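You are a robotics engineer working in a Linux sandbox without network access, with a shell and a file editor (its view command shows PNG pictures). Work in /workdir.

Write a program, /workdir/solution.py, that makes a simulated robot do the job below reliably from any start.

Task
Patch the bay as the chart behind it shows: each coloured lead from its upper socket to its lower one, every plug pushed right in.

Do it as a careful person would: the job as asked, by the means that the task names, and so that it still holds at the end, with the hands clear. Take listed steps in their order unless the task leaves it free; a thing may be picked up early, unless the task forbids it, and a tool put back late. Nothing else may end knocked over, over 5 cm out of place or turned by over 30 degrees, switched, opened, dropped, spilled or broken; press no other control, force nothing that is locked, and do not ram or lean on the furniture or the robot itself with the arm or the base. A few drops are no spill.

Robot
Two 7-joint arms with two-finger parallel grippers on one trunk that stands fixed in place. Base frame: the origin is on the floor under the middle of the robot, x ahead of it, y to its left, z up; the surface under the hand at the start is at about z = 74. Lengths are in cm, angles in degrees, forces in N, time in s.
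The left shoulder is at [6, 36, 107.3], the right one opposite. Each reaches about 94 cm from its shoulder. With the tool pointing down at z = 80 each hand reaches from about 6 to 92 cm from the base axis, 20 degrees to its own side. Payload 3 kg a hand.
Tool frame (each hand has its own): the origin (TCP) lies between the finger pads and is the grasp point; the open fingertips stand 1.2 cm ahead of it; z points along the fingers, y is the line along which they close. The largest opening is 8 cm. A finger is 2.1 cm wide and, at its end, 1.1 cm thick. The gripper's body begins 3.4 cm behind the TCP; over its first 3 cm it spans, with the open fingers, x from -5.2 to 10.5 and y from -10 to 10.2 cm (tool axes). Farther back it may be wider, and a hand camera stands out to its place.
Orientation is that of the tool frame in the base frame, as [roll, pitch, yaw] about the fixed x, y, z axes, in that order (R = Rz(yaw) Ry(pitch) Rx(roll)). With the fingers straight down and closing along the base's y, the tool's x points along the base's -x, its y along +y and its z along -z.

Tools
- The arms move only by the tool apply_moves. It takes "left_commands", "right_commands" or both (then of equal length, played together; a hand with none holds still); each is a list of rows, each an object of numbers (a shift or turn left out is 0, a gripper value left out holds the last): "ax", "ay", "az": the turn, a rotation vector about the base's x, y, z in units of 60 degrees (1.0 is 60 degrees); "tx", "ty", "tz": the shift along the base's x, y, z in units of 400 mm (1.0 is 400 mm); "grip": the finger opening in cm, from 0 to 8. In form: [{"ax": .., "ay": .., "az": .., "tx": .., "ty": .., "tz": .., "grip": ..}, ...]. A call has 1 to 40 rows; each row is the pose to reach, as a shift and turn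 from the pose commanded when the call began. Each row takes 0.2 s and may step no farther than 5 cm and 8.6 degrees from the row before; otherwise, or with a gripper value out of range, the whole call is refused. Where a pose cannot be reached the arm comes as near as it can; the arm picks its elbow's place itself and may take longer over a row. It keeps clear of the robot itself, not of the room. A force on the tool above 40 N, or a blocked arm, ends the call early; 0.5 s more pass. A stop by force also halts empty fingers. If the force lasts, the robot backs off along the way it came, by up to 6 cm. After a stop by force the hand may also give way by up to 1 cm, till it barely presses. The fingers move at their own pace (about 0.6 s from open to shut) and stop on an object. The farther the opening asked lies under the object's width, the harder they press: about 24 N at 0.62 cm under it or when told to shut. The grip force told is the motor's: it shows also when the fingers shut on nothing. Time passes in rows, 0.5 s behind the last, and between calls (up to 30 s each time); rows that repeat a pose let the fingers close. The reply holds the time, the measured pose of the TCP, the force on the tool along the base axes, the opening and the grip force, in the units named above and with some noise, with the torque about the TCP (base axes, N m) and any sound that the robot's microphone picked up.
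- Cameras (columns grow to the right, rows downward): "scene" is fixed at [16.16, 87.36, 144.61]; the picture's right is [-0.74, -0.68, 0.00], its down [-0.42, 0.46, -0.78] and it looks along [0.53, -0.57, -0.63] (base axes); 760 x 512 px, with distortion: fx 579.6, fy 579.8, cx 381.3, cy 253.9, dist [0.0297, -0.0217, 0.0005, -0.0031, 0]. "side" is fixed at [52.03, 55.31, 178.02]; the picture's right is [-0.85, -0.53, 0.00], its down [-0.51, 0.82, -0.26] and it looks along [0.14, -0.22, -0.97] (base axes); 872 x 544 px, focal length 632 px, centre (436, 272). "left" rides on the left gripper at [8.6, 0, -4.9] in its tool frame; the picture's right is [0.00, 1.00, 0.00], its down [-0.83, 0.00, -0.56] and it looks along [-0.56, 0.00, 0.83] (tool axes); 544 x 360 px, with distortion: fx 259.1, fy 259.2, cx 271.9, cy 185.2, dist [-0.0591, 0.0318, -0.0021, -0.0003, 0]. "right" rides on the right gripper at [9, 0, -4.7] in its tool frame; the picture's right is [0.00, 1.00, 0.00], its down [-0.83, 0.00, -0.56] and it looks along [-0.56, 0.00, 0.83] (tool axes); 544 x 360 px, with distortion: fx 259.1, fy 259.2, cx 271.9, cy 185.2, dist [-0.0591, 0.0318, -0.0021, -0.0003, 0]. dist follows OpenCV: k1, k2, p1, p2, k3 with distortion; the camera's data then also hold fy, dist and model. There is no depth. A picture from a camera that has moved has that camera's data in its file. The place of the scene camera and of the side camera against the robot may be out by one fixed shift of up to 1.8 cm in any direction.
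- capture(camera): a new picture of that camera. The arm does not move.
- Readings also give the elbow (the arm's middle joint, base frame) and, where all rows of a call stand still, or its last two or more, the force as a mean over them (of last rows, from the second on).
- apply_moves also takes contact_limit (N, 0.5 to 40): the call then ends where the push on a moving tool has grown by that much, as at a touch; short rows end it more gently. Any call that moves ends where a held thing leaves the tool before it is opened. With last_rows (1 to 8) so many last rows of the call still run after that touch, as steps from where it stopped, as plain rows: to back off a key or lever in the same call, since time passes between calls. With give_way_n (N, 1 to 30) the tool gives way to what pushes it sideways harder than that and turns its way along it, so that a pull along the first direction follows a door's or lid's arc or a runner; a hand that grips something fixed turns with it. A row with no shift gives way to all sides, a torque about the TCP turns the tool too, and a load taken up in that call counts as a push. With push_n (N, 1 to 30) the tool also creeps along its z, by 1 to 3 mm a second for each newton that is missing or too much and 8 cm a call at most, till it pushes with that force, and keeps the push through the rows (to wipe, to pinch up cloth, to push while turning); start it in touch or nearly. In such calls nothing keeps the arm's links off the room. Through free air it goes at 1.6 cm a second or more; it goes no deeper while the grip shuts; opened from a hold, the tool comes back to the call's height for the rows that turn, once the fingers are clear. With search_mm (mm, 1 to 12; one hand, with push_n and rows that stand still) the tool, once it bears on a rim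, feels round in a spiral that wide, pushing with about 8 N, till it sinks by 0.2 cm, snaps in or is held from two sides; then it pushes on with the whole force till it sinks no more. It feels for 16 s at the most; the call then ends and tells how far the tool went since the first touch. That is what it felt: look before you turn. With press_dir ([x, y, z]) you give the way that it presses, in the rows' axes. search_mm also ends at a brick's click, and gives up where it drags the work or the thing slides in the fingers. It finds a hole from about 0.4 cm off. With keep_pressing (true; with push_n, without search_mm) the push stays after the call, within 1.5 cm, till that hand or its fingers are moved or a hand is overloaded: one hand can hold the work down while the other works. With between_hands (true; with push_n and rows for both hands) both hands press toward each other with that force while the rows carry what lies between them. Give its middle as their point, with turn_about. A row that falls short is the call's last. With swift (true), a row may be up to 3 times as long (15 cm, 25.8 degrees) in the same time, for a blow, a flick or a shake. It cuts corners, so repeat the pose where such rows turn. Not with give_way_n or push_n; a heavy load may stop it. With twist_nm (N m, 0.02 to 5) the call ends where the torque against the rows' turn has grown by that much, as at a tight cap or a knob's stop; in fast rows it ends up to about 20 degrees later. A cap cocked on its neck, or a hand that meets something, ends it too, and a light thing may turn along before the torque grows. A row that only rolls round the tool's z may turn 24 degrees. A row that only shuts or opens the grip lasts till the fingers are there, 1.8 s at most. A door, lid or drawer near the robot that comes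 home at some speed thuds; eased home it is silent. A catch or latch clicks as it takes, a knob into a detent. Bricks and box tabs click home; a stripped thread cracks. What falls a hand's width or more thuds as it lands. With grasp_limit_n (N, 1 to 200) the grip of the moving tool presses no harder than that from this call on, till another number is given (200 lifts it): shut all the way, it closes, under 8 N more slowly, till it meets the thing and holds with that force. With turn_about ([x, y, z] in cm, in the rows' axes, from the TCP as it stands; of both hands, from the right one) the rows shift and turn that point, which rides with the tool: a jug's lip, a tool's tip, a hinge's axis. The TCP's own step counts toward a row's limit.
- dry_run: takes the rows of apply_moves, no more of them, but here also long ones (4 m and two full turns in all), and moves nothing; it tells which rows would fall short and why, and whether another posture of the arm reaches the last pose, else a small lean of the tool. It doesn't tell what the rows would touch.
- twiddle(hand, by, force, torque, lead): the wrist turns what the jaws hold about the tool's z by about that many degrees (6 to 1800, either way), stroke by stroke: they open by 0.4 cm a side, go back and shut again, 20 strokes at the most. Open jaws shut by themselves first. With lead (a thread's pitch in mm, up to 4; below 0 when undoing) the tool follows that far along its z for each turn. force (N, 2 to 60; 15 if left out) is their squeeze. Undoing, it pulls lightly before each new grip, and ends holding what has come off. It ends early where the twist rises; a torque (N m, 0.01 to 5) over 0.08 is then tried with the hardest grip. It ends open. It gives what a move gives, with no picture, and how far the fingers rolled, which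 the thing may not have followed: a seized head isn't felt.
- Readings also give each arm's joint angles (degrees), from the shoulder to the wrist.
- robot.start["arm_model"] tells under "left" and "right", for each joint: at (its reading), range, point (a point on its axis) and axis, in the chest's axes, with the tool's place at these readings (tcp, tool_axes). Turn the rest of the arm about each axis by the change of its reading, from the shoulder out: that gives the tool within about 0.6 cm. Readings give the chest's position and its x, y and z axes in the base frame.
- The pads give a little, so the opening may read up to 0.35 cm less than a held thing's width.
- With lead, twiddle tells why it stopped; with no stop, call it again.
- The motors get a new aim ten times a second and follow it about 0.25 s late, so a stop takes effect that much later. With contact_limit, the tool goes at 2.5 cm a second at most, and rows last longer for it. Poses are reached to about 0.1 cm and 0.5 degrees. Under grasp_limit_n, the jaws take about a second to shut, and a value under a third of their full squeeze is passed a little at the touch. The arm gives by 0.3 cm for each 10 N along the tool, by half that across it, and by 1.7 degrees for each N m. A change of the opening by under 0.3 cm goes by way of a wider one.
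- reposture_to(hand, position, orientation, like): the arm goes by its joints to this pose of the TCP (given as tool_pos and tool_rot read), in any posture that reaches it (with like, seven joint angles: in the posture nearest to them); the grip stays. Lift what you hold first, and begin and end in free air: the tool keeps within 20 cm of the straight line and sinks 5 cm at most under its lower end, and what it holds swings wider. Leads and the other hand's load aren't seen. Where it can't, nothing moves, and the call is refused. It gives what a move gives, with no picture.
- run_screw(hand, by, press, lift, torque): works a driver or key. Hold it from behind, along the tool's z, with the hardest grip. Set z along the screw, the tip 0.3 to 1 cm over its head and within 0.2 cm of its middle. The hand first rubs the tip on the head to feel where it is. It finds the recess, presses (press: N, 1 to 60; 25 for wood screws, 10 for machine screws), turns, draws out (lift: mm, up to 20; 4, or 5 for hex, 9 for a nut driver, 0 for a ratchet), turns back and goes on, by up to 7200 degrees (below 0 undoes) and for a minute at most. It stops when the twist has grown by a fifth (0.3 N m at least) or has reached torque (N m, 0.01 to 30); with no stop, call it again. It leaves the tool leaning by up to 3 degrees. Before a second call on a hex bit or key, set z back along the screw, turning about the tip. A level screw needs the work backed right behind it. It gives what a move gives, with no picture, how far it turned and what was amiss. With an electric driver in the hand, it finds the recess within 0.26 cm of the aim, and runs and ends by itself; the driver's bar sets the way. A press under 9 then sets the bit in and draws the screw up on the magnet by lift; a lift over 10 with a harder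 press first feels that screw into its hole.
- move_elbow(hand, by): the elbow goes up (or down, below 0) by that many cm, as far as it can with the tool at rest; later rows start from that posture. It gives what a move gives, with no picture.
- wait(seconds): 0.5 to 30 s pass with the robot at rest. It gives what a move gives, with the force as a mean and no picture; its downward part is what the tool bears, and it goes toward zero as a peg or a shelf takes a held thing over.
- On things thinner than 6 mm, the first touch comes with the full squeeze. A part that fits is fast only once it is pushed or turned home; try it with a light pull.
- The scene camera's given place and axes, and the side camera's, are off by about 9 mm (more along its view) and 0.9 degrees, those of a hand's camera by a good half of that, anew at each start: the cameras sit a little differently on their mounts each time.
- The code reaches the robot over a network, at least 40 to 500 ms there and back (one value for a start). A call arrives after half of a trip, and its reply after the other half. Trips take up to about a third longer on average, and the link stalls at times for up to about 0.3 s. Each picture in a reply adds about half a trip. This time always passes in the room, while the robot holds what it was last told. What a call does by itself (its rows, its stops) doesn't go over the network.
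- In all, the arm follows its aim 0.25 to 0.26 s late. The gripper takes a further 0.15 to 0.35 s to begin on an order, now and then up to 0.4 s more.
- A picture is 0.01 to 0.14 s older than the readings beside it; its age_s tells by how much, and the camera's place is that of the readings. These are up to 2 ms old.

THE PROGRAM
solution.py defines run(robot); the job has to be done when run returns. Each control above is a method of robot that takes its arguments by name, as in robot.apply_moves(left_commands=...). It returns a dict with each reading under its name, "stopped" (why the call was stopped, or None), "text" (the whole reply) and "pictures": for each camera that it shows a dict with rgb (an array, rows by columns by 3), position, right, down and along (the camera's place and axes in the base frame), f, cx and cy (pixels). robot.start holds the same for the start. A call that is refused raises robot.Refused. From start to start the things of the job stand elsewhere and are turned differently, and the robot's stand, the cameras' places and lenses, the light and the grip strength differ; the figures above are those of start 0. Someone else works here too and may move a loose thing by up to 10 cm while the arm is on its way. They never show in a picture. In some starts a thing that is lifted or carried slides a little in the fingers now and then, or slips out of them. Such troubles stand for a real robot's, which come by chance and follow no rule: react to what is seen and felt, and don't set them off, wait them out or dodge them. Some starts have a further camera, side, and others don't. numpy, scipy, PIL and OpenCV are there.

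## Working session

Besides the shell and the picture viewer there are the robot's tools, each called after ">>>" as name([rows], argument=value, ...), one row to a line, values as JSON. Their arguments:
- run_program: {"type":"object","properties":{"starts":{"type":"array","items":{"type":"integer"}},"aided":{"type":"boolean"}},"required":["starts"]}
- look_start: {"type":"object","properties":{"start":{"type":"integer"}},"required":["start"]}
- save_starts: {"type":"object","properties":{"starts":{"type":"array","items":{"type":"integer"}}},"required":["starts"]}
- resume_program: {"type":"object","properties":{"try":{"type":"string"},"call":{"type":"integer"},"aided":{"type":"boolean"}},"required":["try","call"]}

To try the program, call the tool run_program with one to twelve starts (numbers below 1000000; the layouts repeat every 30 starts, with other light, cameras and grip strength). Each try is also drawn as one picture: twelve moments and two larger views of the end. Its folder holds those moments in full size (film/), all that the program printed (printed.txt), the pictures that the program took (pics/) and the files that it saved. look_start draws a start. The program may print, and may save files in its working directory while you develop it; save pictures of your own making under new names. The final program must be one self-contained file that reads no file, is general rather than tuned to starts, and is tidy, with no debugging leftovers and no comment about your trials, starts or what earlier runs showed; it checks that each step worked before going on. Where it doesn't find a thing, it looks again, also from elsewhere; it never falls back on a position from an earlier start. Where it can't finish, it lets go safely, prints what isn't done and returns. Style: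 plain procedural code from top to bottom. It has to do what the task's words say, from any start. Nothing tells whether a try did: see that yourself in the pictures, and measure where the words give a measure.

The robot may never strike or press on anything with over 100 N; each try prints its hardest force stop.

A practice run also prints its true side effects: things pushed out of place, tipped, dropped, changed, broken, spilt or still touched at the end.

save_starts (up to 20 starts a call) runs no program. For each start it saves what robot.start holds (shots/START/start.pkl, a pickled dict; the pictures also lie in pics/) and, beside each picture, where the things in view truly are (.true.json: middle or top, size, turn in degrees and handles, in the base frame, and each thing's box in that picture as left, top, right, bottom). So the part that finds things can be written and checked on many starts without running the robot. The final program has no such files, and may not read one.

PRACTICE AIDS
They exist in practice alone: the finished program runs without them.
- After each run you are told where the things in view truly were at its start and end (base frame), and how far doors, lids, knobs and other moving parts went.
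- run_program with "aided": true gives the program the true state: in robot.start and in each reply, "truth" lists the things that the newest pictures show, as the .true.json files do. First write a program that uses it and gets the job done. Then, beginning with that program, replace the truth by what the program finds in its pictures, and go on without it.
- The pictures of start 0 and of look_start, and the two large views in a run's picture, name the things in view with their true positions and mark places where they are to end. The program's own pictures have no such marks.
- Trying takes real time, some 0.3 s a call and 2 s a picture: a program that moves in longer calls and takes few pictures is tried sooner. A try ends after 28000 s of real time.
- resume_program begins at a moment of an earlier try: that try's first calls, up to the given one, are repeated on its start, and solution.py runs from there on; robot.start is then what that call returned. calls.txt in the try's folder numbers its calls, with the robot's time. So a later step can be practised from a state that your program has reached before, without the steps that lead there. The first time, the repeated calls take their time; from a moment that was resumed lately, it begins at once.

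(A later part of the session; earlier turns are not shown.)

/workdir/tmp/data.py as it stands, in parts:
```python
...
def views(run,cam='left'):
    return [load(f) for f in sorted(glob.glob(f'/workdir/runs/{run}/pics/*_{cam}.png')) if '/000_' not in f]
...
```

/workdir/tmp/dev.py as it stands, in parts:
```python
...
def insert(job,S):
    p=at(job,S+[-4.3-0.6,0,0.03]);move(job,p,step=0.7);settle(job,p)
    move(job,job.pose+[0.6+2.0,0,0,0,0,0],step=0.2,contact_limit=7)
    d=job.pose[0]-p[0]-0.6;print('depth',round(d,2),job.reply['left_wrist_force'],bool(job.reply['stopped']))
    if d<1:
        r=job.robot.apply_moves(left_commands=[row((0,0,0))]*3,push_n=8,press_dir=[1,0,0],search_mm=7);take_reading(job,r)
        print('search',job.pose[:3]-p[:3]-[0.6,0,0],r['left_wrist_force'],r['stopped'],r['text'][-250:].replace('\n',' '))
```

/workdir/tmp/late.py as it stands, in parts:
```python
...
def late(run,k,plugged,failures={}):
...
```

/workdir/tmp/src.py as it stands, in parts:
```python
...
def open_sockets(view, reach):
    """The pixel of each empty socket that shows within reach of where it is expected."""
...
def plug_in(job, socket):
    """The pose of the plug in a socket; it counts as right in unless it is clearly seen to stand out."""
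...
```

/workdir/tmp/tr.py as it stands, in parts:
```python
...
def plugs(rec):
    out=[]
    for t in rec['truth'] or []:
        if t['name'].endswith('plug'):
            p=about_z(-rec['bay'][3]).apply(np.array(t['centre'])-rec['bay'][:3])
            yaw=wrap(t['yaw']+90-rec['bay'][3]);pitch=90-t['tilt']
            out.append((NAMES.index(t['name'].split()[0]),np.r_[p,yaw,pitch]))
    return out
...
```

```bash
cd /workdir; cat tmp/cs.py; python3 tmp/cs.py 031_start30192 3 544 3 12; sed -n 150,235p runs/031_start30192/calls.txt | awk '{printf "%s:%s%s ", $1,$2,($4=="capture"?"C":($4=="wait"?"W":""))}'
```

```text
# cs.py run [cols] [W] [i0 i1]: central survey pictures
import sys,glob,cv2,numpy as np,json,os
run=sys.argv[1];cols=int(sys.argv[2]);W=int(sys.argv[3])
d=f'/workdir/runs/{run}'
calls={int(l.split()[0]):(float(l.split()[1]),l.split()[3]) for l in open(d+'/calls.txt')}
pics=sorted(glob.glob(d+'/pics/*_left.png'),key=lambda f:int(os.path.basename(f).split('_')[0]))[1:]
caps=[t for n,(t,k) in sorted(calls.items()) if k=='capture'][-len(pics):]
pos=np.array([json.load(open(f[:-3]+'json'))['position'] for f in pics])
ref=pos[8]
sel=[(t,f,p) for t,f,p in zip(caps,pics,pos) if np.linalg.norm(p-ref)<3]
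for t,f,p in sel: print(t,os.path.basename(f),np.round(p,2))
if len(sys.argv)>4: sel=sel[int(sys.argv[4]):int(sys.argv[5])]
ims=[]
for t,f,p in sel:
    im=cv2.imread(f);im=cv2.resize(im,(W,W*im.shape[0]//im.shape[1]),interpolation=cv2.INTER_AREA)
    cv2.putText(im,f'{t}',(3,14),0,0.5,(0,255,255),1);ims.append(im)
while len(ims)%cols: ims.append(ims[0]*0)
cv2.imwrite('/workdir/tmp/v.png',np.vstack([np.hstack(ims[i:i+cols]) for i in range(0,len(ims),cols)]))
27.5 023_left.png [ 57.76  35.34 106.18]
115.9 068_left.png [ 58.04  35.18 105.93]
203.0 108_left.png [ 57.98  35.28 105.89]
287.2 147_left.png [ 57.83  35.4  105.87]
353.7 182_left.png [ 58.1   35.23 106.08]
436.1 218_left.png [ 57.93  35.33 106.33]
523.7 257_left.png [ 58.01  35.47 106.07]
595.0 285_left.png [ 57.75  35.24 105.99]
664.1 313_left.png [ 57.68  35.41 106.09]
698.6 329_left.png [ 57.89  35.45 106.14]
764.1 357_left.png [ 57.89  35.38 106.03]
802.5 377_left.png [ 57.74  35.34 106.03]
840.1 396_left.png [ 57.96  35.23 105.98]
905.4 424_left.png [ 58.08  35.54 105.92]
968.9 450_left.png [ 57.86  35.28 106.12]
1038.8 477_left.png [ 58.02  35.24 106.09]
1094.7 502_left.png [ 58.1   35.39 106.01]
1111.2 513_left.png [ 57.94  35.23 105.96]
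1177.0 538_left.png [ 57.93  35.48 106.33]
1224.1 556_left.png [ 57.91  35.13 105.9 ]
1288.0 583_left.png [ 57.81  35.26 105.87]
1336.9 606_left.png [ 57.82  35.53 105.98]
1388.3 628_left.png [ 57.75  35.5  106.28]
1457.6 662_left.png [ 58.01  35.06 106.19]
1522.6 694_left.png [ 58.04  35.25 105.96]
1616.8 734_left.png [ 58.21  35.33 105.75]
1657.8 755_left.png [ 57.7   35.46 106.06]
1720.0 787_left.png [ 57.82  35.39 106.05]
1809.2 822_left.png [ 57.87  35.6  106.23]
1867.8 851_left.png [ 58.09  35.48 105.97]
1880.6 862_left.png [ 57.81  35.59 106.02]
1893.4 872_left.png [ 57.81  35.55 105.94]
1908.9 882_left.png [ 58.03  35.39 106.17]
1921.1 892_left.png [ 57.97  35.43 106.06]
1934.4 902_left.png [ 57.95  35.36 106.09]
1948.0 912_left.png [ 57.71  35.47 105.87]
1961.1 922_left.png [ 57.71  35.58 105.88]
1975.0 932_left.png [ 57.79  35.38 106.04]
1988.9 943_left.png [ 58.09  35.36 105.97]
2045.0 972_left.png [ 57.91  35.29 105.82]
2081.8 993_left.png [ 58.07  35.55 106.14]
2119.2 1015_left.png [ 57.69  35.68 106.15]
2164.9 1038_left.png [ 57.68  35.44 106.  ]
2201.3 1059_left.png [ 57.86  35.46 106.08]
2245.8 1083_left.png [ 57.84  35.63 105.91]
2283.4 1104_left.png [ 58.    35.75 106.04]
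2321.5 1126_left.png [ 57.83  35.41 105.85]
2365.9 1149_left.png [ 58.16  35.54 105.91]
2404.1 1170_left.png [ 57.91  35.59 106.03]
2439.8 1191_left.png [ 57.88  35.38 105.98]
2483.0 1215_left.png [ 57.85  35.51 105.76]
2528.3 1238_left.png [ 57.91  35.48 106.19]
2541.3 1248_left.png [ 57.83  35.46 105.94]
2554.3 1258_left.png [ 57.97  35.35 106.14]
2567.4 1268_left.png [ 58.03  35.35 105.7 ]
2579.8 1279_left.png [ 57.89  35.59 106.28]
2593.0 1289_left.png [ 57.83  35.38 105.96]
2606.2 1299_left.png [ 57.95  35.43 106.15]
150:351.7 151:351.8C 152:353.7 153:353.7C 154:355.6 155:355.7C 156:357.5 157:357.6C 158:369.9 159:372.5 160:372.6C 161:376.4 162:377.8 163:379.0 164:393.2 165:394.4 166:397.7 167:401.3W 168:406.7 169:408.9 170:412.3 171:414.1 172:417.1 173:418.7 174:420.5 175:421.4 176:422.4 177:425.6 178:427.1 179:429.6 180:432.1 181:432.2C 182:434.1 183:434.1C 184:436.0 185:436.1C 186:438.1 187:438.3C 188:440.1 189:440.2C 190:450.5 191:452.9 192:453.0C 193:456.9 194:458.1 195:459.3 196:473.6 197:474.8 198:480.2 199:482.8 200:486.4W 201:491.8 202:493.9 203:497.5 204:499.1 205:502.1 206:503.4 207:505.1 208:505.9 209:507.1 210:509.7 211:510.5 212:512.8 213:513.6 214:514.9 215:517.3 216:519.6 217:519.7C 218:521.7 219:521.8C 220:523.6 221:523.7C 222:525.4 223:525.5C 224:527.3 225:527.4C 226:539.7 227:539.8C 228:543.8 229:547.2 230:549.2 231:549.2C 232:553.2 233:554.5 234:555.6 235:569.2 
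```

View /workdir/tmp/v.png

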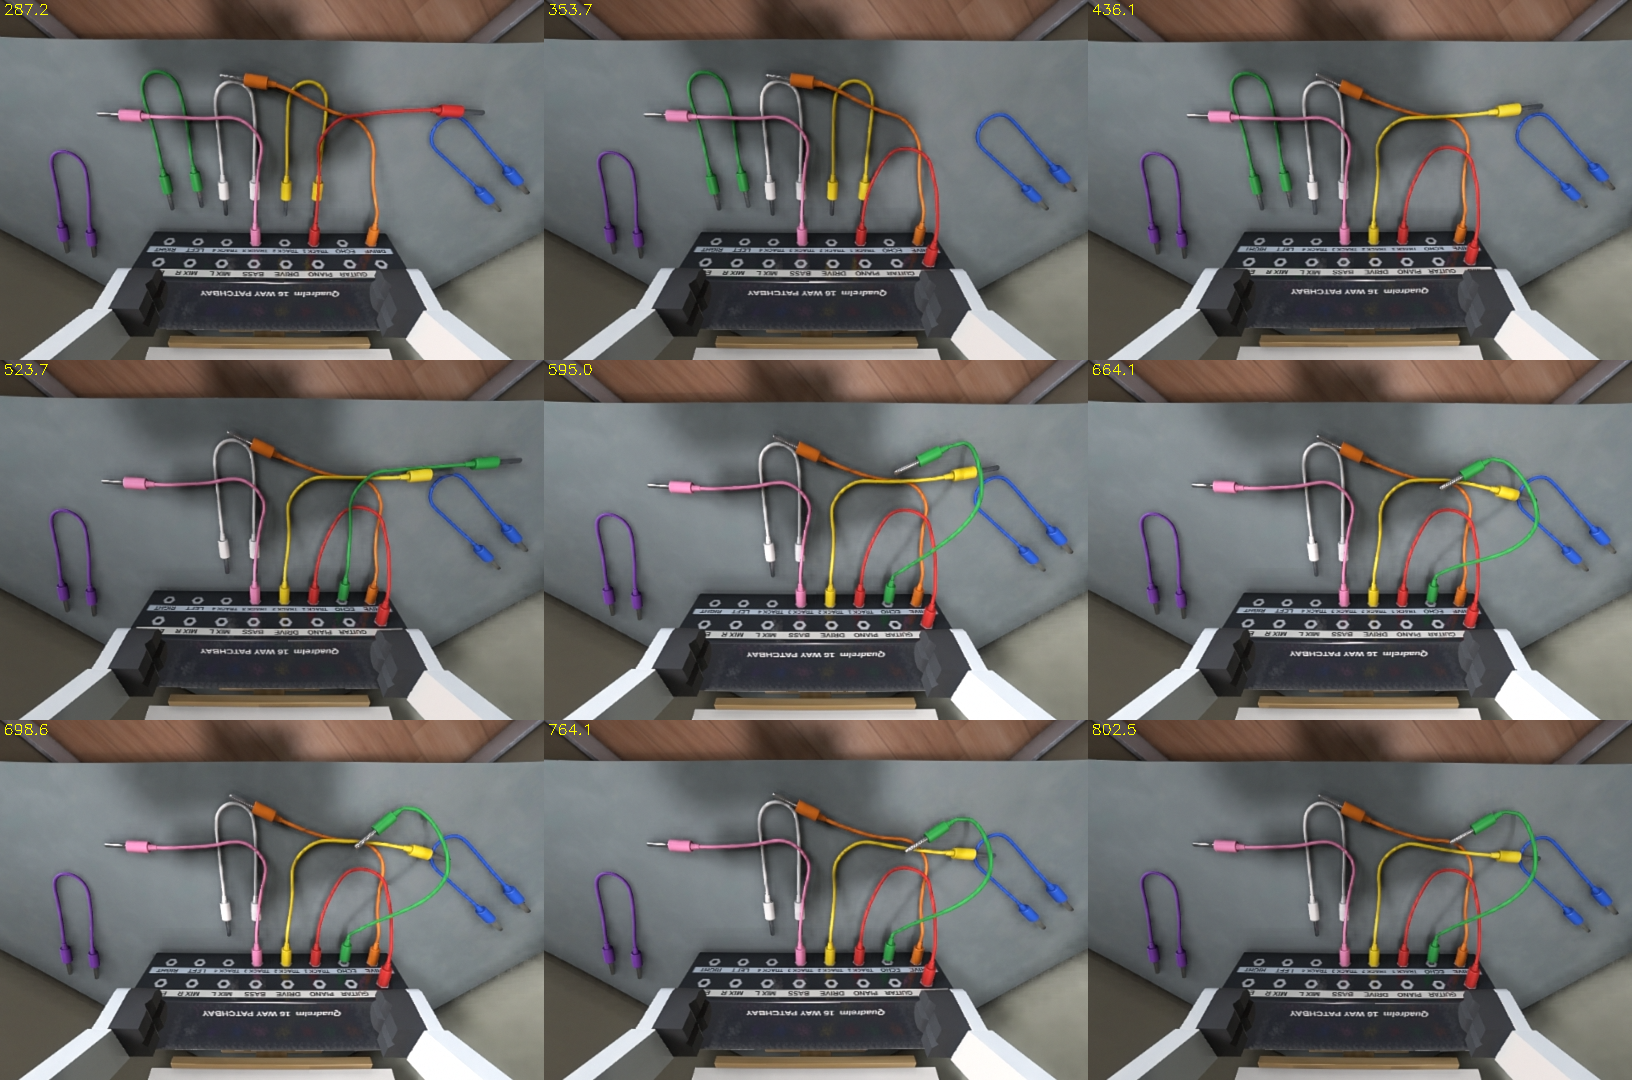

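```bash
cd /workdir; cat tmp/late.py; cat tmp/first.py
```

```text
# late.py RUN K plugged... : rebuild the job after survey K
import sys;sys.path.insert(0,'/workdir/tmp')
from off import *
def late(run,k,plugged,failures={}):
    job=SimpleNamespace(**pickle.load(open(f'/workdir/tmp/first/{run}.pkl','rb')))
    pics=sorted(glob.glob(f'/workdir/runs/{run}/pics/*_left.png'),key=lambda f:int(os.path.basename(f).split('_')[0]))[1:]
    pos=np.array([json.load(open(f[:-3]+'json'))['position'] for f in pics])
    mid=[i for i in range(len(pics)) if np.linalg.norm(pos[i]-pos[8])<3]
    src.withdraw=lambda j:None;src.take_reading=lambda *a:None
    job.pics=pics[mid[k]-2:mid[k]+3];it=iter([load(f) for f in job.pics]);src.look=lambda *a:next(it)
    job.plugged={s:True for s in plugged}
    for s,n in failures.items(): job.failures[s]=n
    src.survey(job);return job
if __name__=='__main__':
  ims=[];tops=[]
  for k,pl,f in ((7,[4,3,1,0,9,2,8],0),(11,[4,3,1,0,9,2,8],4),(19,[4,3,1,0,9,2,8,7,5,12,6,13,14],4),(23,list(range(15)),6)):
    src.LOG=lambda *a:print(*a) if a[0].strip()=='plug' and a[1]==7 else None
    job=late('030_start795519',k,pl,{15:f})
    print(k,'plugs',job.plugs[7],'trace',len(job.traces[7]))
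    for p in job.plugs[7]:
        for g in (plug_grasp(job,7,p,15),shifting_grasp(job,7,p)): print('  ',g and (round(g.cost,1),g.style,g.pose))
    g=cable_grasp(job,7);print('   cable',g and (round(g.cost,1),g.pose,g.plug))
    ims.append(np.hstack([cv2.resize(cv2.imread(f)[100:300,x:x+220],None,fx=2,fy=2,interpolation=cv2.INTER_CUBIC) for f,x in zip(sorted(job.pics,key=lambda f:-json.load(open(f[:-3]+'json'))['position'][1])[1:3],(150,220))]+[cv2.resize(topmap(job,12)[:,30*12:80*12,::-1],(476,400))]))
  cv2.imwrite('/workdir/tmp/v.png',np.vstack(ims))
# first.py RUN... : rebuild the job after the first survey from a run's pictures
import sys;sys.path.insert(0,'/workdir/tmp')
from off import *
os.makedirs('/workdir/tmp/first',exist_ok=True)
start=pickle.load(open(glob.glob('/workdir/shots/*/start.pkl')[0],'rb'))
shoulder=np.add(start['arm_model']['left']['point'][1],start['chest position'])*(1,1,0)
for run in sys.argv[1:]:
    pics=iter(sorted(glob.glob(f'/workdir/runs/{run}/pics/*_left.png'),key=lambda f:int(os.path.basename(f).split('_')[0]))[1:])
    src.look=lambda *a:load(next(pics));src.withdraw=lambda j:None;src.take_reading=lambda *a:None
    job=SimpleNamespace(shoulder=shoulder,bay=np.zeros(4),mount=np.zeros(6),pose=np.zeros(5),first_view=None,table=None,plugged={},tried=[],misses=0,width=1.4,failures=np.zeros(16,int),reply={'clock':0})
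    assert src.find_bay(job) and src.read_chart(job)
    src.survey(job)
    pickle.dump({k:v for k,v in vars(job).items() if k not in('views','maps')},open(f'/workdir/tmp/first/{run}.pkl','wb'))
```

```bash
cd /workdir; cat tmp/off.py | head -30; time python3 tmp/first.py 031_start30192
cat > tmp/l192.py <<'E'
import sys;sys.path.insert(0,'/workdir/tmp')
from late import *
src.LOG=lambda *a:print(*a) if a[0].strip() in('out','survey') else None
for k in (6,7,8,9,10,12,14):
    job=late('031_start30192',k,[4,0,2,8,3,1])
    print(k,job.lower,job.plugged,'green plugs',job.plugs[3],'plug_in',plug_in(job,1),[1 in open_sockets(v,0.4) for v in job.views[1:-1]])
E
time python3 tmp/l192.py
```

```text
# offline helpers: rebuild a survey from a run's pictures
import sys,glob,os,json,pickle,re,numpy as np,cv2
sys.path.insert(0,'/workdir/tmp')
from types import SimpleNamespace
from data import load,sheet
import src
from src import *
src.LOG=lambda *a:None
def surveys(run):
    d=f'/workdir/runs/{run}'
    calls={int(l.split()[0]):(float(l.split()[1]),l.split()[3]) for l in open(d+'/calls.txt')}
    pics=sorted(glob.glob(d+'/pics/*_left.png'),key=lambda f:int(os.path.basename(f).split('_')[0]))[1:]
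    caps=[t for n,(t,k) in sorted(calls.items()) if k=='capture'][-len(pics):]
    T=[float(l.split()[1]) for l in open(d+'/log.txt') if l.startswith('survey')]
    J=sorted(glob.glob(d+'/job*.pkl'),key=lambda f:int(re.findall(r'job(\d+)',f)[0]))
    out=[]
    for t,j in zip(T,J):
        k=max(i for i,c in enumerate(caps) if c<=t+0.6)
        fs=pics[k-4:k+1]
        fs.sort(key=lambda f:-json.load(open(f[:-3]+'json'))['position'][1])
        out.append((t,j,fs))
    return out
def state(run,t):
    t,j,fs=min(surveys(run),key=lambda s:abs(s[0]-t))
    job=SimpleNamespace(**pickle.load(open(j,'rb')))
    job.pictures=[load(f) for f in fs]
    job.views=[placed(p,job.bay,job.mount) for p in job.pictures]
    if job.table is None: map_room(job)
    return job
COL=np.array([(255,0,0),(255,140,0),(255,255,0),(0,200,0),(40,90,255),(150,0,220),(255,255,255),(255,150,200)])
survey 0 unseen [] emptied {1} [124, 170, 198, 165, 160, 163, 153, 155]
   out 1 [-2.1 10.5  2.8  0.   0. ] 0.82 0.52
   out 1 [-2.1 10.5  2.8  0.   0. ] 0.82 0.52
6 [2, 0, 3, 1, 5, 6, 7, 4] {4: np.True_, 0: np.True_, 2: np.True_, 8: np.True_, 3: np.True_} green plugs [array([-19.38,  25.61,   0.76,  95.84,  -0.1 ]), array([-2.03, 10.55,  2.83,  0.03,  0.72])] plug_in [-2.1 10.5  2.8  0.   0. ] [False, True, True]
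survey 0 unseen [] emptied {1} [137, 178, 196, 138, 175, 131, 163, 156]
   out 1 [-2.  10.5  2.8  0.   0. ] 0.79 0.52
   out 1 [-2.  10.5  2.8  0.   0. ] 0.79 0.52
7 [2, 0, 3, 1, 5, 6, 7, 4] {4: np.True_, 0: np.True_, 2: np.True_, 8: np.True_, 3: np.True_} green plugs [array([-2.  , 10.46,  2.77, -3.57, -2.02]), array([-20.31,  13.25,   0.72, -64.27,   0.39])] plug_in [-2.  10.5  2.8  0.   0. ] [False, True, False]
survey 0 unseen [] emptied set() [135, 159, 153, 147, 156, 136, 140, 149]
   out 1 [-2.  10.5  2.8  0.   0. ] 0.79 0.52
   out 1 [-2.  10.5  2.8  0.   0. ] 0.79 0.52
8 [2, 0, 3, 1, 5, 6, 7, 4] {4: np.True_, 0: np.True_, 2: np.True_, 8: np.True_, 3: np.True_, 1: np.False_} green plugs [array([-18.73,  13.55,   0.79, -62.46,   0.02])] plug_in [-2.  10.5  2.8  0.   0. ] [False, False, False]
survey 0 unseen [] emptied {1} [138, 173, 160, 152, 140, 166, 154, 158]
   out 1 [-2.  10.5  2.8  0.   0. ] 0.8 0.52
   out 1 [-2.  10.5  2.8  0.   0. ] 0.8 0.52
9 [2, 0, 3, 1, 5, 6, 7, 4] {4: np.True_, 0: np.True_, 2: np.True_, 8: np.True_, 3: np.True_} green plugs [array([-2.12, 10.47,  2.93, -3.24, -1.43]), array([-19.39,  13.33,   0.73, -51.13,   0.33])] plug_in [-2.  10.5  2.8  0.   0. ] [True, True, False]
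survey 0 unseen [] emptied {1} [128, 184, 170, 139, 146, 159, 151, 164]
   out 1 [-2.  10.5  2.8  0.   0. ] 0.75 0.48
   out 1 [-2.  10.5  2.8  0.   0. ] 0.75 0.48
10 [2, 0, 3, 1, 5, 6, 7, 4] {4: np.True_, 0: np.True_, 2: np.True_, 8: np.True_, 3: np.True_} green plugs [array([-2.13, 10.55,  2.93, -2.02, -1.27]), array([-18.28,  14.68,   0.74, -58.13,   1.54])] plug_in [-2.  10.5  2.8  0.   0. ] [False, True, False]
survey 0 unseen [] emptied {1} [133, 145, 180, 141, 143, 150, 169, 168]
   out 1 [-2.1 10.5  2.8  0.   0. ] 0.77 0.49
   out 1 [-2.1 10.5  2.8  0.   0. ] 0.77 0.49
12 [2, 0, 3, 1, 5, 6, 7, 4] {4: np.True_, 0: np.True_, 2: np.True_, 8: np.True_, 3: np.True_} green plugs [array([-2.16, 10.53,  2.97, -0.89, -0.59]), array([-22.2 ,  15.08,   0.67, -68.62,   0.17])] plug_in [-2.1 10.5  2.8  0.   0. ] [False, True, False]
survey 0 unseen [] emptied {1} [123, 159, 136, 124, 150, 147, 156, 164]
   out 1 [-2.1 10.5  2.8  0.   0. ] 0.8 0.51
   out 1 [-2.1 10.5  2.8  0.   0. ] 0.8 0.51
14 [2, 0, 3, 1, 5, 6, 7, 4] {4: np.True_, 0: np.True_, 2: np.True_, 8: np.True_, 3: np.True_} green plugs [array([-2.13, 10.46,  2.83, -3.49, -0.13]), array([ -17.94,   18.32,    0.74, -167.8 ,    1.54])] plug_in [-2.1 10.5  2.8  0.   0. ] [True, False, True]
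real	0m11.657s
user	0m10.955s
sys	0m0.729s

real	0m46.227s
user	0m45.750s
sys	0m0.740s
```

```bash
cd /workdir; python3 tmp/cs.py 031_start30192 3 544 12 18 >/dev/null; sed -n 370,440p runs/031_start30192/calls.txt | awk '{printf "%s%s ", $2,($4=="capture"?"C":($4=="wait"?"W":""))}'; echo; sed -n 440,470p runs/031_start30192/calls.txt | awk '{printf "%s%s ", $2,($4=="capture"?"C":($4=="wait"?"W":""))}'; echo; stat -c '%y %n' runs/029_start*/solution.py runs/029_start*/printed.txt runs/029_start*/film runs/031*/printed.txt; cat runs/02[3-59]_*/log.txt | grep '  home' | awk '{print $3,$4,$5}' | sort | uniq -c | sort -k2 -n | awk '$2>0.12 || $4=="False" || $3=="False"'; cat runs/02[3-59]_*/log.txt | grep -c '  home'
```

```text
894.9 895.9 898.5 901.5 901.6C 903.4 903.5C 905.3 905.4C 907.1 907.2C 909.0 909.1C 918.9 918.9C 923.0 925.6 925.7C 929.6 931.0 932.2 942.8 943.6 949.0 954.5 957.2 958.4 961.0 965.2 965.3C 967.1 967.2C 968.8 968.9C 970.9 971.0C 972.9 973.0C 984.0 986.6 986.7C 990.7 991.9 993.0 1007.4 1009.1 1011.9 1015.5W 1020.9 1023.1 1026.5 1028.9 1030.1 1032.7 1034.9 1035.0C 1036.8 1036.9C 1038.7 1038.8C 1040.7 1040.7C 1042.6 1042.7C 1054.0 1054.1C 1058.1 1060.5 1060.6C 1065.4 1067.3 
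1067.3 1068.5 1074.6 1075.4 1081.0 1083.3 1084.3 1086.8 1090.5 1090.5C 1092.4 1092.7C 1094.6 1094.7C 1096.6 1096.7C 1098.6 1098.7C 1107.0 1107.1C 1109.1 1109.2C 1111.1 1111.2C 1113.0 1113.1C 1114.9 1115.0C 1126.9 1129.3 1129.3C 
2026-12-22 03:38:52.259846502 +0000 runs/029_start7002/solution.py
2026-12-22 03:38:51.230082562 +0000 runs/029_start9017/solution.py
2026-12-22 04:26:38.318323626 +0000 runs/029_start7002/printed.txt
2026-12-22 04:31:01.826332707 +0000 runs/029_start9017/printed.txt
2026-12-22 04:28:09.726326776 +0000 runs/029_start7002/film
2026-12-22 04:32:27.454335658 +0000 runs/029_start9017/film
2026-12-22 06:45:28.990610737 +0000 runs/031_start30000/printed.txt
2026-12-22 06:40:58.650601420 +0000 runs/031_start30032/printed.txt
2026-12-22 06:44:18.410608304 +0000 runs/031_start30063/printed.txt
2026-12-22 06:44:59.738609729 +0000 runs/031_start30095/printed.txt
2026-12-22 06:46:21.074612532 +0000 runs/031_start30127/printed.txt
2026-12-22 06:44:32.854608802 +0000 runs/031_start30159/printed.txt
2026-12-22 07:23:34.930689520 +0000 runs/031_start30192/printed.txt
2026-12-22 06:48:29.914616972 +0000 runs/031_start30224/printed.txt
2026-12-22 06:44:47.698609314 +0000 runs/031_start30257/printed.txt
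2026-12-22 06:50:49.770621792 +0000 runs/031_start30288/printed.txt
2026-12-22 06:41:20.614602177 +0000 runs/031_start30319/printed.txt
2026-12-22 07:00:45.974642340 +0000 runs/031_start30351/printed.txt
      1 -0.58 False False
      1 -0.57 False False
      1 -0.52 False False
      1 -0.51 False False
      1 -0.46 False False
      1 -0.45 False False
      1 -0.44 False False
      1 -0.42 False False
      1 -0.33 False False
      9 0.13 True True
      7 0.14 True True
      4 0.15 True True
      1 0.16 True True
      3 0.17 True True
      1 0.24 True False
      1 0.25 True False
      1 0.34 True False
      1 0.42 False False
      1 0.77 False False
      1 0.8 False False
      1 0.83 False False
      1 0.84 False False
      1 0.86 False False
      3 0.87 False False
      3 0.88 False False
      2 0.89 False False
      3 0.9 False False
      3 0.91 False False
      8 0.93 False False
      7 0.94 False False
     10 0.95 False False
     10 0.96 False False
      9 0.97 False False
      7 0.98 False False
      9 0.99 False False
      4 1.0 False False
     13 1.01 False False
     12 1.02 False False
      8 1.03 False False
     11 1.04 False False
     11 1.05 False False
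     11 1.06 False False
      6 1.07 False False
      9 1.08 False False
      6 1.09 False False
      8 1.1 False False
      9 1.11 False False
      5 1.12 False False
      6 1.13 False False
      4 1.14 False False
      4 1.15 False False
      4 1.16 False False
      2 1.17 False False
      4 1.18 False False
      2 1.19 False False
      1 1.26 False False
      1 1.28 False False
      1 1.29 False False
841
```

View /workdir/tmp/v.png

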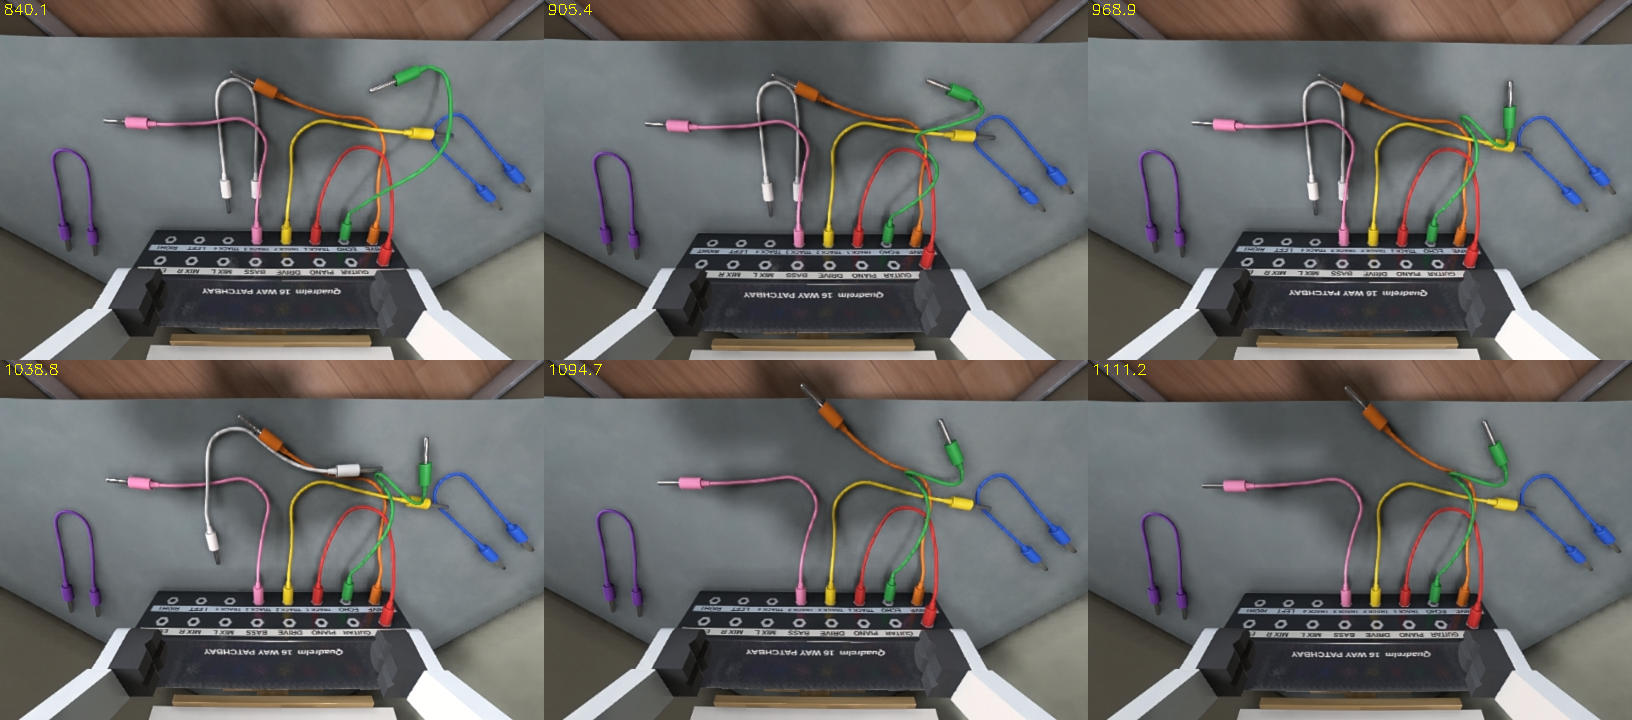

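```bash
cd /workdir; cat > tmp/hm.py <<'E'
import glob,re,numpy as np
sec=[];first=[]
for f in sorted(glob.glob('runs/02[1-59]_*/log.txt')):
    L=open(f).read().splitlines()
    for i,l in enumerate(L):
        if l.startswith('  home'):
            second = L[i-3].startswith('  home') or L[i-4].startswith('  home') 
            p=l.split()
            m=re.search(r'\] \[([^\]]*)\]',L[i-1]) 
            if second and p[4]=='False': print(f,i,l);print('\n'.join(x[:210] for x in L[i-6:i]))
            (sec if second else first).append(p[4]=='True')
print(len(first),sum(first),len(sec),sum(sec))
E
python3 tmp/hm.py | cut -c1-220 | head -120; grep -B12 -A3 '  home' runs/029_start7002/log.txt | cut -c1-260 | sed -n 1,45p
```

```text
runs/022_start39/log.txt 279   home 2 0.42 False False
  1434.5 move feel [-5.96  6.38  3.37  0.31 27.1 ] [0.3, 0.5, -0.2] 2.24 0.1 {'contact_limit': 6}  
  1435.6 set_grip push_home [-5.97  6.37  3.39  0.31 27.  ] [-0.8, 0.7, 0.6] 0.83 0.3   
  1438.9 move feel [-4.42  6.27  3.55 -0.19 27.3 ] [-4.3, 0.8, 2.5] 0.85 0.2 {'contact_limit': 17} stopped in row 13 (left hand): the force on the tool changed by as much as was asked; the commanded pose now li
  home 2 0.4 False False
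  1439.7 move push_home [-4.78  6.26  3.51  0.02 27.1 ] [-1.8, -0.2, 1.3] 0.84 0.3   
  1442.0 move feel [-4.44  6.34  3.37 -0.39 27.4 ] [-4.6, -0.6, 3.1] 0.84 0.8 {'contact_limit': 24} stopped in row 7 (left hand): the force on the tool changed by as much as was asked; the commanded pose now li
runs/022_start39/log.txt 319   home 2 0.25 False False
  1481.2 move feel [-6.01  6.28  3.39  0.06 27.3 ] [0.3, -0.2, 1.1] 2.14 0.0 {'contact_limit': 6}  
  1482.4 set_grip push_home [-6.04  6.31  3.4  -0.02 26.9 ] [0.2, 0.8, 0.5] 0.96 0.1   
  1485.8 move feel [-4.4   6.23  3.46 -0.16 27.1 ] [-4.5, 0.9, 2.4] 0.97 0.5 {'contact_limit': 17} stopped in row 13 (left hand): the force on the tool changed by as much as was asked; the commanded pose now li
  home 2 0.38 False False
  1486.5 move push_home [-4.71  6.18  3.44 -0.14 26.8 ] [0.2, 1.6, 2.2] 0.94 0.7   
  1488.3 move feel [-4.27  6.32  3.3  -0.59 27.5 ] [-22.8, -0.1, 4.8] 0.94 0.7 {'contact_limit': 24}  
runs/022_start39/log.txt 354   home 2 0.25 False False
  1527.2 move feel [-6.01  6.31  3.44  0.16 26.8 ] [-0.1, 0.2, 0.1] 2.19 0.1 {'contact_limit': 6}  
  1528.3 set_grip push_home [-6.02  6.32  3.45  0.16 26.8 ] [-1.1, 1.4, 0.2] 0.78 0.0   
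  1531.3 move feel [-4.39  6.34  3.43 -0.45 27.4 ] [-4.0, -0.2, 2.4] 0.78 0.3 {'contact_limit': 17} stopped in row 12 (left hand): the force on the tool changed by as much as was asked; the commanded pose now l
  home 2 0.37 False False
  1532.1 move push_home [-4.65  6.31  3.39 -0.19 27.1 ] [0.3, -0.2, 0.2] 0.76 0.7   
  1533.9 move feel [-4.27  6.38  3.36 -0.43 27.5 ] [-20.1, 0.5, 3.6] 0.8 2.0 {'contact_limit': 24}  
runs/022_start39/log.txt 392   home 2 0.31 False False
  1572.1 move feel [-5.94  6.25  3.4   0.33 27.  ] [-0.2, 0.3, 0.7] 2.14 0.1 {'contact_limit': 6}  
  1573.3 set_grip push_home [-5.95  6.25  3.42  0.23 27.  ] [-0.5, 0.2, -0.1] 0.89 0.1   
  1576.4 move feel [-4.39  6.24  3.32 -0.31 27.7 ] [-4.8, 2.1, 3.3] 0.9 0.5 {'contact_limit': 17} stopped in row 13 (left hand): the force on the tool changed by as much as was asked; the commanded pose now lie
  home 2 0.37 False False
  1577.2 move push_home [-4.76  6.21  3.26  0.12 27.  ] [0.7, 0.4, 2.1] 0.89 0.4   
  1579.5 move feel [-4.33  6.29  3.4  -0.49 27.4 ] [-5.7, 0.3, 3.7] 0.89 0.2 {'contact_limit': 24} stopped in row 7 (left hand): the force on the tool changed by as much as was asked; the commanded pose now lie
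runs/022_start39/log.txt 428   home 2 0.28 False False
  1617.5 move feel [-6.04  6.27  3.32 -0.2  26.7 ] [1.3, 0.1, 0.5] 2.15 0.1 {'contact_limit': 6}  
  1618.5 set_grip push_home [-6.06  6.28  3.34 -0.2  26.6 ] [0.1, 0.7, 0.0] 0.97 0.1   
  1621.6 move feel [-4.31  6.29  3.43 -0.44 27.6 ] [-7.1, -0.2, 3.3] 0.98 0.1 {'contact_limit': 17} stopped in row 13 (left hand): the force on the tool changed by as much as was asked; the commanded pose now l
  home 2 0.29 False False
  1622.4 move push_home [-4.82  6.21  3.28 -0.39 27.4 ] [-0.8, -0.5, 1.4] 0.97 0.0   
  1624.6 move feel [-4.3   6.35  3.46 -0.39 27.4 ] [-5.5, -1.3, 2.6] 0.97 0.0 {'contact_limit': 24} stopped in row 7 (left hand): the force on the tool changed by as much as was asked; the commanded pose now li
runs/022_start39/log.txt 465   home 2 0.23 False False
  1661.0 move feel [-6.08  6.32  3.37 -0.12 27.1 ] [0.1, -0.2, 1.2] 2.21 0.0 {'contact_limit': 6}  
  1662.1 set_grip push_home [-6.08  6.32  3.37 -0.12 27.1 ] [0.1, 0.6, 0.0] 0.83 0.5   
  1665.5 move feel [-4.33  6.32  3.48 -0.34 27.1 ] [-5.5, 1.5, 2.0] 0.83 0.0 {'contact_limit': 17} stopped in row 13 (left hand): the force on the tool changed by as much as was asked; the commanded pose now li
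  home 2 0.31 False False
  1666.3 move push_home [-4.6   6.33  3.51  0.06 27.2 ] [0.5, -0.6, 1.8] 0.8 0.1   
  1668.0 move feel [-4.25  6.34  3.37 -0.29 27.4 ] [-20.7, 1.9, 5.0] 0.8 0.1 {'contact_limit': 24}  
runs/022_start39/log.txt 501   home 2 0.28 False False
  1705.6 move feel [-6.04  6.25  3.38 -0.   27.1 ] [-0.1, 0.1, 1.2] 2.17 0.0 {'contact_limit': 6}  
  1706.8 set_grip push_home [-6.07  6.26  3.26 -0.   27.1 ] [-0.1, 0.8, -0.5] 0.78 0.0   
  1710.1 move feel [-4.35  6.34  3.45 -0.43 27.5 ] [-4.9, 0.5, 3.5] 0.74 0.6 {'contact_limit': 17} stopped in row 13 (left hand): the force on the tool changed by as much as was asked; the commanded pose now li
  home 2 0.33 False False
  1710.8 move push_home [-4.8   6.36  3.44  0.07 26.8 ] [-0.1, 0.0, -0.1] 0.75 0.0   
  1713.0 move feel [-4.3   6.37  3.43 -0.69 27.6 ] [-4.9, -0.8, 3.8] 0.75 0.1 {'contact_limit': 24} stopped in row 7 (left hand): the force on the tool changed by as much as was asked; the commanded pose now li
runs/022_start39/log.txt 538   home 2 0.25 False False
  1749.8 move feel [-6.03  6.42  3.47  0.16 27.  ] [-0.5, 0.5, 0.2] 2.18 0.0 {'contact_limit': 6}  
  1750.9 set_grip push_home [-6.03  6.42  3.48  0.16 27.  ] [0.3, 0.2, 1.0] 0.81 0.3   
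  1754.1 move feel [-4.26  6.34  3.49 -0.39 27.6 ] [-6.4, 0.5, 3.9] 0.81 0.1 {'contact_limit': 17} stopped in row 13 (left hand): the force on the tool changed by as much as was asked; the commanded pose now li
  home 2 0.24 False False
  1754.8 move push_home [-4.66  6.26  3.46  0.11 26.9 ] [0.8, 1.4, 0.7] 0.82 0.5   
  1757.1 move feel [-4.27  6.31  3.45 -0.38 27.1 ] [-5.0, 0.1, 1.6] 0.82 0.4 {'contact_limit': 24} stopped in row 6 (left hand): the force on the tool changed by as much as was asked; the commanded pose now lie
runs/022_start39/log.txt 573   home 2 0.19 False False
  1801.5 move feel [-5.96  6.34  3.44 -0.05 27.1 ] [-0.1, 0.3, 0.0] 2.18 0.1 {'contact_limit': 6}  
  1802.7 set_grip push_home [-5.97  6.34  3.47 -0.03 27.4 ] [-0.5, 1.0, 0.4] 0.95 0.5   
  1805.9 move feel [-4.24  6.27  3.48 -0.39 27.4 ] [-6.8, 0.9, 2.7] 0.95 0.1 {'contact_limit': 17} stopped in row 13 (left hand): the force on the tool changed by as much as was asked; the commanded pose now li
  home 2 0.22 False False
  1806.7 move push_home [-4.72  6.32  3.33  0.12 26.8 ] [1.0, -1.1, 1.3] 0.94 0.0   
  1808.5 move feel [-4.21  6.31  3.39 -0.6  27.3 ] [-20.8, -0.4, 4.0] 0.95 0.1 {'contact_limit': 24}  
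runs/022_start39/log.txt 609   home 2 0.27 False False
  1848.6 move feel [-5.93  6.32  3.45 -0.34 27.1 ] [0.3, 0.4, -0.3] 2.19 0.1 {'contact_limit': 6}  
  1849.9 set_grip push_home [-5.94  6.34  3.45 -0.29 27.  ] [-0.6, 0.4, 0.9] 0.81 0.6   
  1853.0 move feel [-4.31  6.33  3.45 -0.39 27.5 ] [-5.9, -0.4, 3.3] 0.82 0.5 {'contact_limit': 17} stopped in row 13 (left hand): the force on the tool changed by as much as was asked; the commanded pose now l
  home 2 0.29 False False
  1853.8 move push_home [-4.72  6.27  3.41 -0.19 27.4 ] [1.2, 1.1, 0.9] 0.82 0.3   
  1856.1 move feel [-4.29  6.32  3.46 -0.23 27.3 ] [-5.2, 1.7, 2.5] 0.82 1.2 {'contact_limit': 24} stopped in row 7 (left hand): the force on the tool changed by as much as was asked; the commanded pose now lie
runs/022_start39/log.txt 644   home 2 0.18 False False
  1893.5 move feel [-6.09  6.3   3.33  0.25 27.4 ] [0.8, 0.5, 0.8] 2.22 0.0 {'contact_limit': 6}  
  1894.7 set_grip push_home [-6.11  6.31  3.34  0.25 27.4 ] [-0.6, -0.2, 0.0] 0.86 0.8   
  1897.6 move feel [-4.4   6.28  3.4  -0.09 27.5 ] [-5.3, 1.3, 2.9] 0.87 0.6 {'contact_limit': 17} stopped in row 12 (left hand): the force on the tool changed by as much as was asked; the commanded pose now li
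  home 2 0.38 False False
  1898.4 move push_home [-4.73  6.24  3.4   0.01 27.3 ] [0.2, 1.0, 0.7] 0.87 0.7   
  1900.3 move feel [-4.2   6.29  3.42 -0.64 26.9 ] [-20.5, 1.1, 3.8] 0.86 1.0 {'contact_limit': 24}  
runs/022_start39/log.txt 680   home 2 0.32 False False
  1940.8 move feel [-5.91  6.22  3.49 -0.03 26.9 ] [-1.2, 0.3, -0.4] 2.15 0.1 {'contact_limit': 6}  
  1941.7 set_grip push_home [-5.92  6.26  3.48 -0.03 26.9 ] [-0.4, 0.8, 0.6] 0.92 0.1   
  1944.9 move feel [-4.37  6.25  3.35 -0.25 27.5 ] [-6.0, 0.8, 2.9] 0.93 0.5 {'contact_limit': 17} stopped in row 13 (left hand): the force on the tool changed by as much as was asked; the commanded pose now li
  home 2 0.35 False False
  1945.7 move push_home [-4.78  6.3   3.24 -0.05 27.2 ] [0.0, 0.0, 0.9] 0.91 0.1   
  1948.0 move feel [-4.34  6.3   3.36 -0.79 27.3 ] [-5.0, -0.3, 1.9] 0.91 0.1 {'contact_limit': 24} stopped in row 7 (left hand): the force on the tool changed by as much as was asked; the commanded pose now li
runs/023_start62/log.txt 216   home 11 -0.52 False False
  386.3 move feel [-5.94  2.09  7.55 -0.09 27.  ] [-0.4, -0.2, -0.1] 2.14 0.0 {'contact_limit': 6}  
  387.7 set_grip push_home [-5.94  2.1   7.57 -0.03 26.6 ] [0.7, 0.6, 0.2] 0.92 0.0   
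  391.1 move feel [-3.56  2.09  7.6   0.01 27.  ] [-0.2, 1.0, -0.2] 0.92 0.0 {'contact_limit': 17}  
  home 11 -0.46 False False
  392.1 move push_home [-4.05  2.05  7.56  0.03 27.3 ] [0.1, 0.2, 0.0] 0.92 0.0   
  393.5 move feel [-3.5   2.13  7.61 -0.09 27.  ] [0.8, -0.5, -0.9] 0.92 0.0 {'contact_limit': 24}  
runs/023_start62/log.txt 256   home 11 -0.44 False False
  432.0 move feel [-5.99  2.15  7.59 -0.17 27.1 ] [-0.4, 0.1, -1.7] 2.18 0.1 {'contact_limit': 6}  
  433.2 set_grip push_home [-5.98  2.15  7.57 -0.03 27.1 ] [-0.8, 0.5, -0.8] 0.77 0.0   
  436.6 move feel [-3.57  2.18  7.6  -0.13 27.  ] [-0.5, 0.3, 0.2] 0.77 0.0 {'contact_limit': 17}  
  home 11 -0.45 False False
  437.7 move push_home [-4.02  2.05  7.6  -0.03 27.1 ] [0.3, -0.1, 0.0] 0.77 0.1   
  439.1 move feel [-3.58  2.15  7.59 -0.13 27.  ] [0.2, -0.2, -0.1] 0.77 0.1 {'contact_limit': 24}  
runs/023_start72/log.txt 727   home 14 -0.58 False False
  1212.7 move feel [ -6.03 -10.57   7.57   0.07  27.2 ] [-0.1, 0.5, -0.8] 2.22 0.1 {'contact_limit': 6}  
  1213.8 set_grip push_home [ -6.01 -10.47   7.58   0.09  26.8 ] [-0.9, -0.1, 0.7] 0.89 0.0   
  1217.0 move feel [ -3.51 -10.53   7.5    0.2   26.8 ] [-0.6, 1.2, -0.1] 0.89 0.1 {'contact_limit': 17}  
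  home 14 -0.51 False False
  1217.8 move push_home [ -3.99 -10.58   7.58  -0.43  27.2 ] [0.9, -0.2, -0.3] 0.89 0.1   
  1219.0 move feel [ -3.44 -10.51   7.61   0.14  26.8 ] [-0.9, -0.5, 1.0] 0.89 0.0 {'contact_limit': 24}  
runs/023_start75/log.txt 272   home 3 1.01 False False
  452.2 move feel [-6.01  2.09  3.32  0.15 27.3 ] [-0.2, 0.5, 0.1] 2.18 0.1 {'contact_limit': 6}  
  453.4 set_grip push_home [-5.99  2.08  3.34  0.12 26.9 ] [0.3, 0.4, -0.2] 0.93 0.0   
  455.9 move feel [-5.16  2.03  3.32 -0.36 26.7 ] [-1.3, 0.4, 0.3] 0.93 0.1 {'contact_limit': 17} stopped in row 9 (left hand): the force on the tool changed by as much as was asked; the commanded pose now lies
  home 3 1.14 False False
  456.8 move push_home [-5.69  2.04  3.35 -0.36 26.7 ] [-0.3, -0.1, 0.4] 0.93 0.0   
  459.1 move feel [-5.03  2.    3.12  0.22 27.  ] [-0.3, 0.4, -0.3] 0.93 0.1 {'contact_limit': 24} stopped in row 8 (left hand): the force on the tool changed by as much as was asked; the commanded pose now lie
runs/024_start93/log.txt 110   home 3 0.9 False False
  192.8 move feel [-6.    2.12  3.46  0.27 26.8 ] [-0.3, 0.7, -0.4] 2.2 0.0 {'contact_limit': 6}  
  194.0 set_grip push_home [-6.    2.11  3.44  0.27 26.8 ] [0.3, 0.1, 0.0] 0.82 0.1   
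  196.5 move feel [-5.11  1.97  3.4   0.23 26.9 ] [-1.9, -0.4, 0.3] 0.82 0.0 {'contact_limit': 17} stopped in row 9 (left hand): the force on the tool changed by as much as was asked; the commanded pose now lie
  home 3 1.09 False False
  197.3 move push_home [-5.62  1.96  3.42  0.23 26.9 ] [-0.3, -0.2, -0.9] 0.82 0.1   
  199.6 move feel [-4.92  2.12  3.3   0.11 26.9 ] [-0.2, 0.6, -0.5] 0.82 0.0 {'contact_limit': 24} stopped in row 9 (left hand): the force on the tool changed by as much as was asked; the commanded pose now lie
runs/029_start9017/log.txt 407   home 8 -0.42 False False
  98.7 move feel [-6.74 -2.17  3.76  0.   26.1 ] [0.3, 0.3, 0.1] 1.22 39.7 {'contact_limit': 6}  
  100.5 move feel [-5.76 -2.06  3.74 -0.07 25.7 ] [-0.9, 0.0, 0.0] 1.22 40.5 {'contact_limit': 5}  
  103.4 move feel [-3.98 -2.18  3.81 -0.1  26.1 ] [3.2, -1.1, -0.9] 1.22 40.2 {'contact_limit': 5} stopped in row 11 (left hand): the force on the tool changed by as much as was asked; the commanded pose now lies on the row's line, as far along as the tool got
  direct [ 1.43 -0.08  0.05 -0.1   0.1 ]
  105.0 start_pin plug_up [-3.55 -2.18  3.8   0.   26.  ] [-4.5, 0.2, -0.8] 1.22 40.7 {'push_n': 8, 'press_dir': [0.9999999737986155, -0.0002289165092234139, 0.0]}  
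  pushed [ 1.86 -0.08  0.04  0.    0.  ]
  pin [ 1.86 -0.08  0.04  0.    0.  ]
  106.5 set_grip plug_up [-3.39 -2.2   3.81 -0.1  26.1 ] [-1.0, -0.3, 0.2] 2.19 0.0   
  108.5 move feel [-5.76 -2.1   3.43 -0.04 26.8 ] [-0.1, -0.7, -0.4] 2.19 0.1 {'contact_limit': 6}  
  109.3 move feel [-6.05 -2.17  3.39 -0.07 27.1 ] [0.2, 0.1, 0.0] 2.19 0.3 {'contact_limit': 6}  
  110.6 set_grip push_home [-6.04 -2.17  3.4  -0.07 27.1 ] [0.2, -0.2, 0.0] 0.8 0.0   
  114.2 move feel [-4.07 -2.16  3.28  0.07 26.6 ] [-5.3, -0.3, 0.9] 0.8 0.1 {'contact_limit': 17} stopped in row 13 (left hand): the force on the tool changed by as much as was asked; the commanded pose now lies on the row's line, as far along as the tool got 
  home 4 0.05 True True
  115.6 move push_home [-5.55 -2.06  3.23  0.05 27.1 ] [0.2, -0.2, -0.5] 2.22 0.0   
RESULT True
  118.1 move withdraw [-9.01 -1.99 21.98  0.1  27.1 ] [-0.4, 0.4, -0.4] 2.22 0.0   
--
  179.4 move carry_lead [-9.65  7.78 15.07  0.06 25.8 ] [-0.1, 0.3, -1.2] 1.2 39.9   
  181.6 move carry_lead [-6.66  2.06 10.74  0.06 25.7 ] [-0.8, 0.3, 0.4] 1.2 40.0   
  185.1 move feel [-6.8   2.08  3.67 -0.04 25.7 ] [-0.4, -0.1, -0.4] 1.2 40.2 {'contact_limit': 6}  
  187.1 move feel [-5.73  2.18  3.79  0.06 25.7 ] [-0.7, -0.3, -0.4] 1.2 39.9 {'contact_limit': 5}  
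  189.9 move feel [-3.74  2.01  3.76 -0.06 25.8 ] [-2.7, -0.9, -0.1] 1.2 39.7 {'contact_limit': 5}  
  direct [ 1.66 -0.09 -0.01 -0.06  0.1 ]
  pin [ 1.66 -0.09 -0.01 -0.06  0.1 ]
  191.3 set_grip plug_up [-3.61  2.05  3.73 -0.06 25.8 ] [-0.2, -0.3, -0.6] 2.21 0.1   
  193.2 move feel [-5.88  2.1   3.38 -0.01 26.7 ] [-0.1, -0.2, -0.6] 2.21 0.1 {'contact_limit': 6}  
  194.0 move feel [-6.02  2.12  3.4  -0.03 27.  ] [-0.5, -0.4, 0.1] 2.21 0.0 {'contact_limit': 6}  
  195.2 set_grip push_home [-6.02  2.11  3.39 -0.03 27.  ] [-0.1, -0.1, 0.4] 0.85 0.0   
  197.8 move feel [-5.03  2.11  3.27 -0.19 26.6 ] [-0.2, -0.5, 0.0] 0.84 0.0 {'contact_limit': 17} stopped in row 10 (left hand): the force on the tool changed by as much as was asked; the commanded pose now lies on the row's line, as far along as the tool got
  home 3 1.01 False False
  198.6 move push_home [-5.52  2.1   3.42  0.37 27.4 ] [0.7, 0.5, 0.3] 0.84 0.1   
  201.4 move feel [-4.05  2.05  3.4  -0.39 26.6 ] [-19.3, -0.6, 3.7] 0.85 0.1 {'contact_limit': 24}  snap
  home 3 0.03 True True
  202.9 move push_home [-5.05  2.06  3.36 -0.39 26.6 ] [-0.4, -0.2, 0.3] 2.16 0.0   
RESULT True
  205.4 move withdraw [-8.84  2.05 22.03 -0.29 26.7 ] [-0.6, -0.2, 0.9] 2.16 0.2   
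--
  279.0 move feel [-6.65 10.4   3.8   0.06 26.3 ] [0.3, 0.2, -1.1] 1.22 40.4 {'contact_limit': 6}  
  280.8 move feel [-5.67 10.45  3.58  0.06 26.3 ] [0.2, -0.2, -0.4] 1.22 40.4 {'contact_limit': 5}  
  283.7 move feel [-4.08 10.47  3.86 -0.46 25.7 ] [0.7, -2.5, -1.0] 1.22 40.0 {'contact_limit': 5} stopped in row 11 (left hand): the force on the tool changed by as much as was asked; the commanded pose now lies on the row's line, as far along as the tool got
  direct [ 1.23 -0.03  0.1  -0.46 -0.4 ]
  285.3 start_pin plug_up [-3.73 10.49  3.85 -0.56 25.6 ] [-4.6, -3.4, 1.2] 1.22 40.5 {'push_n': 8, 'press_dir': [0.9999999737986155, -0.0002289165092234139, 0.0]}  
  pushed [ 1.58 -0.01  0.09 -0.56 -0.5 ]
  pin [ 1.58 -0.01  0.09 -0.56 -0.5 ]
  287.4 set_grip plug_up [-3.72 10.49  3.85 -0.7  25.7 ] [-0.3, -0.5, -0.1] 2.21 0.0   
```

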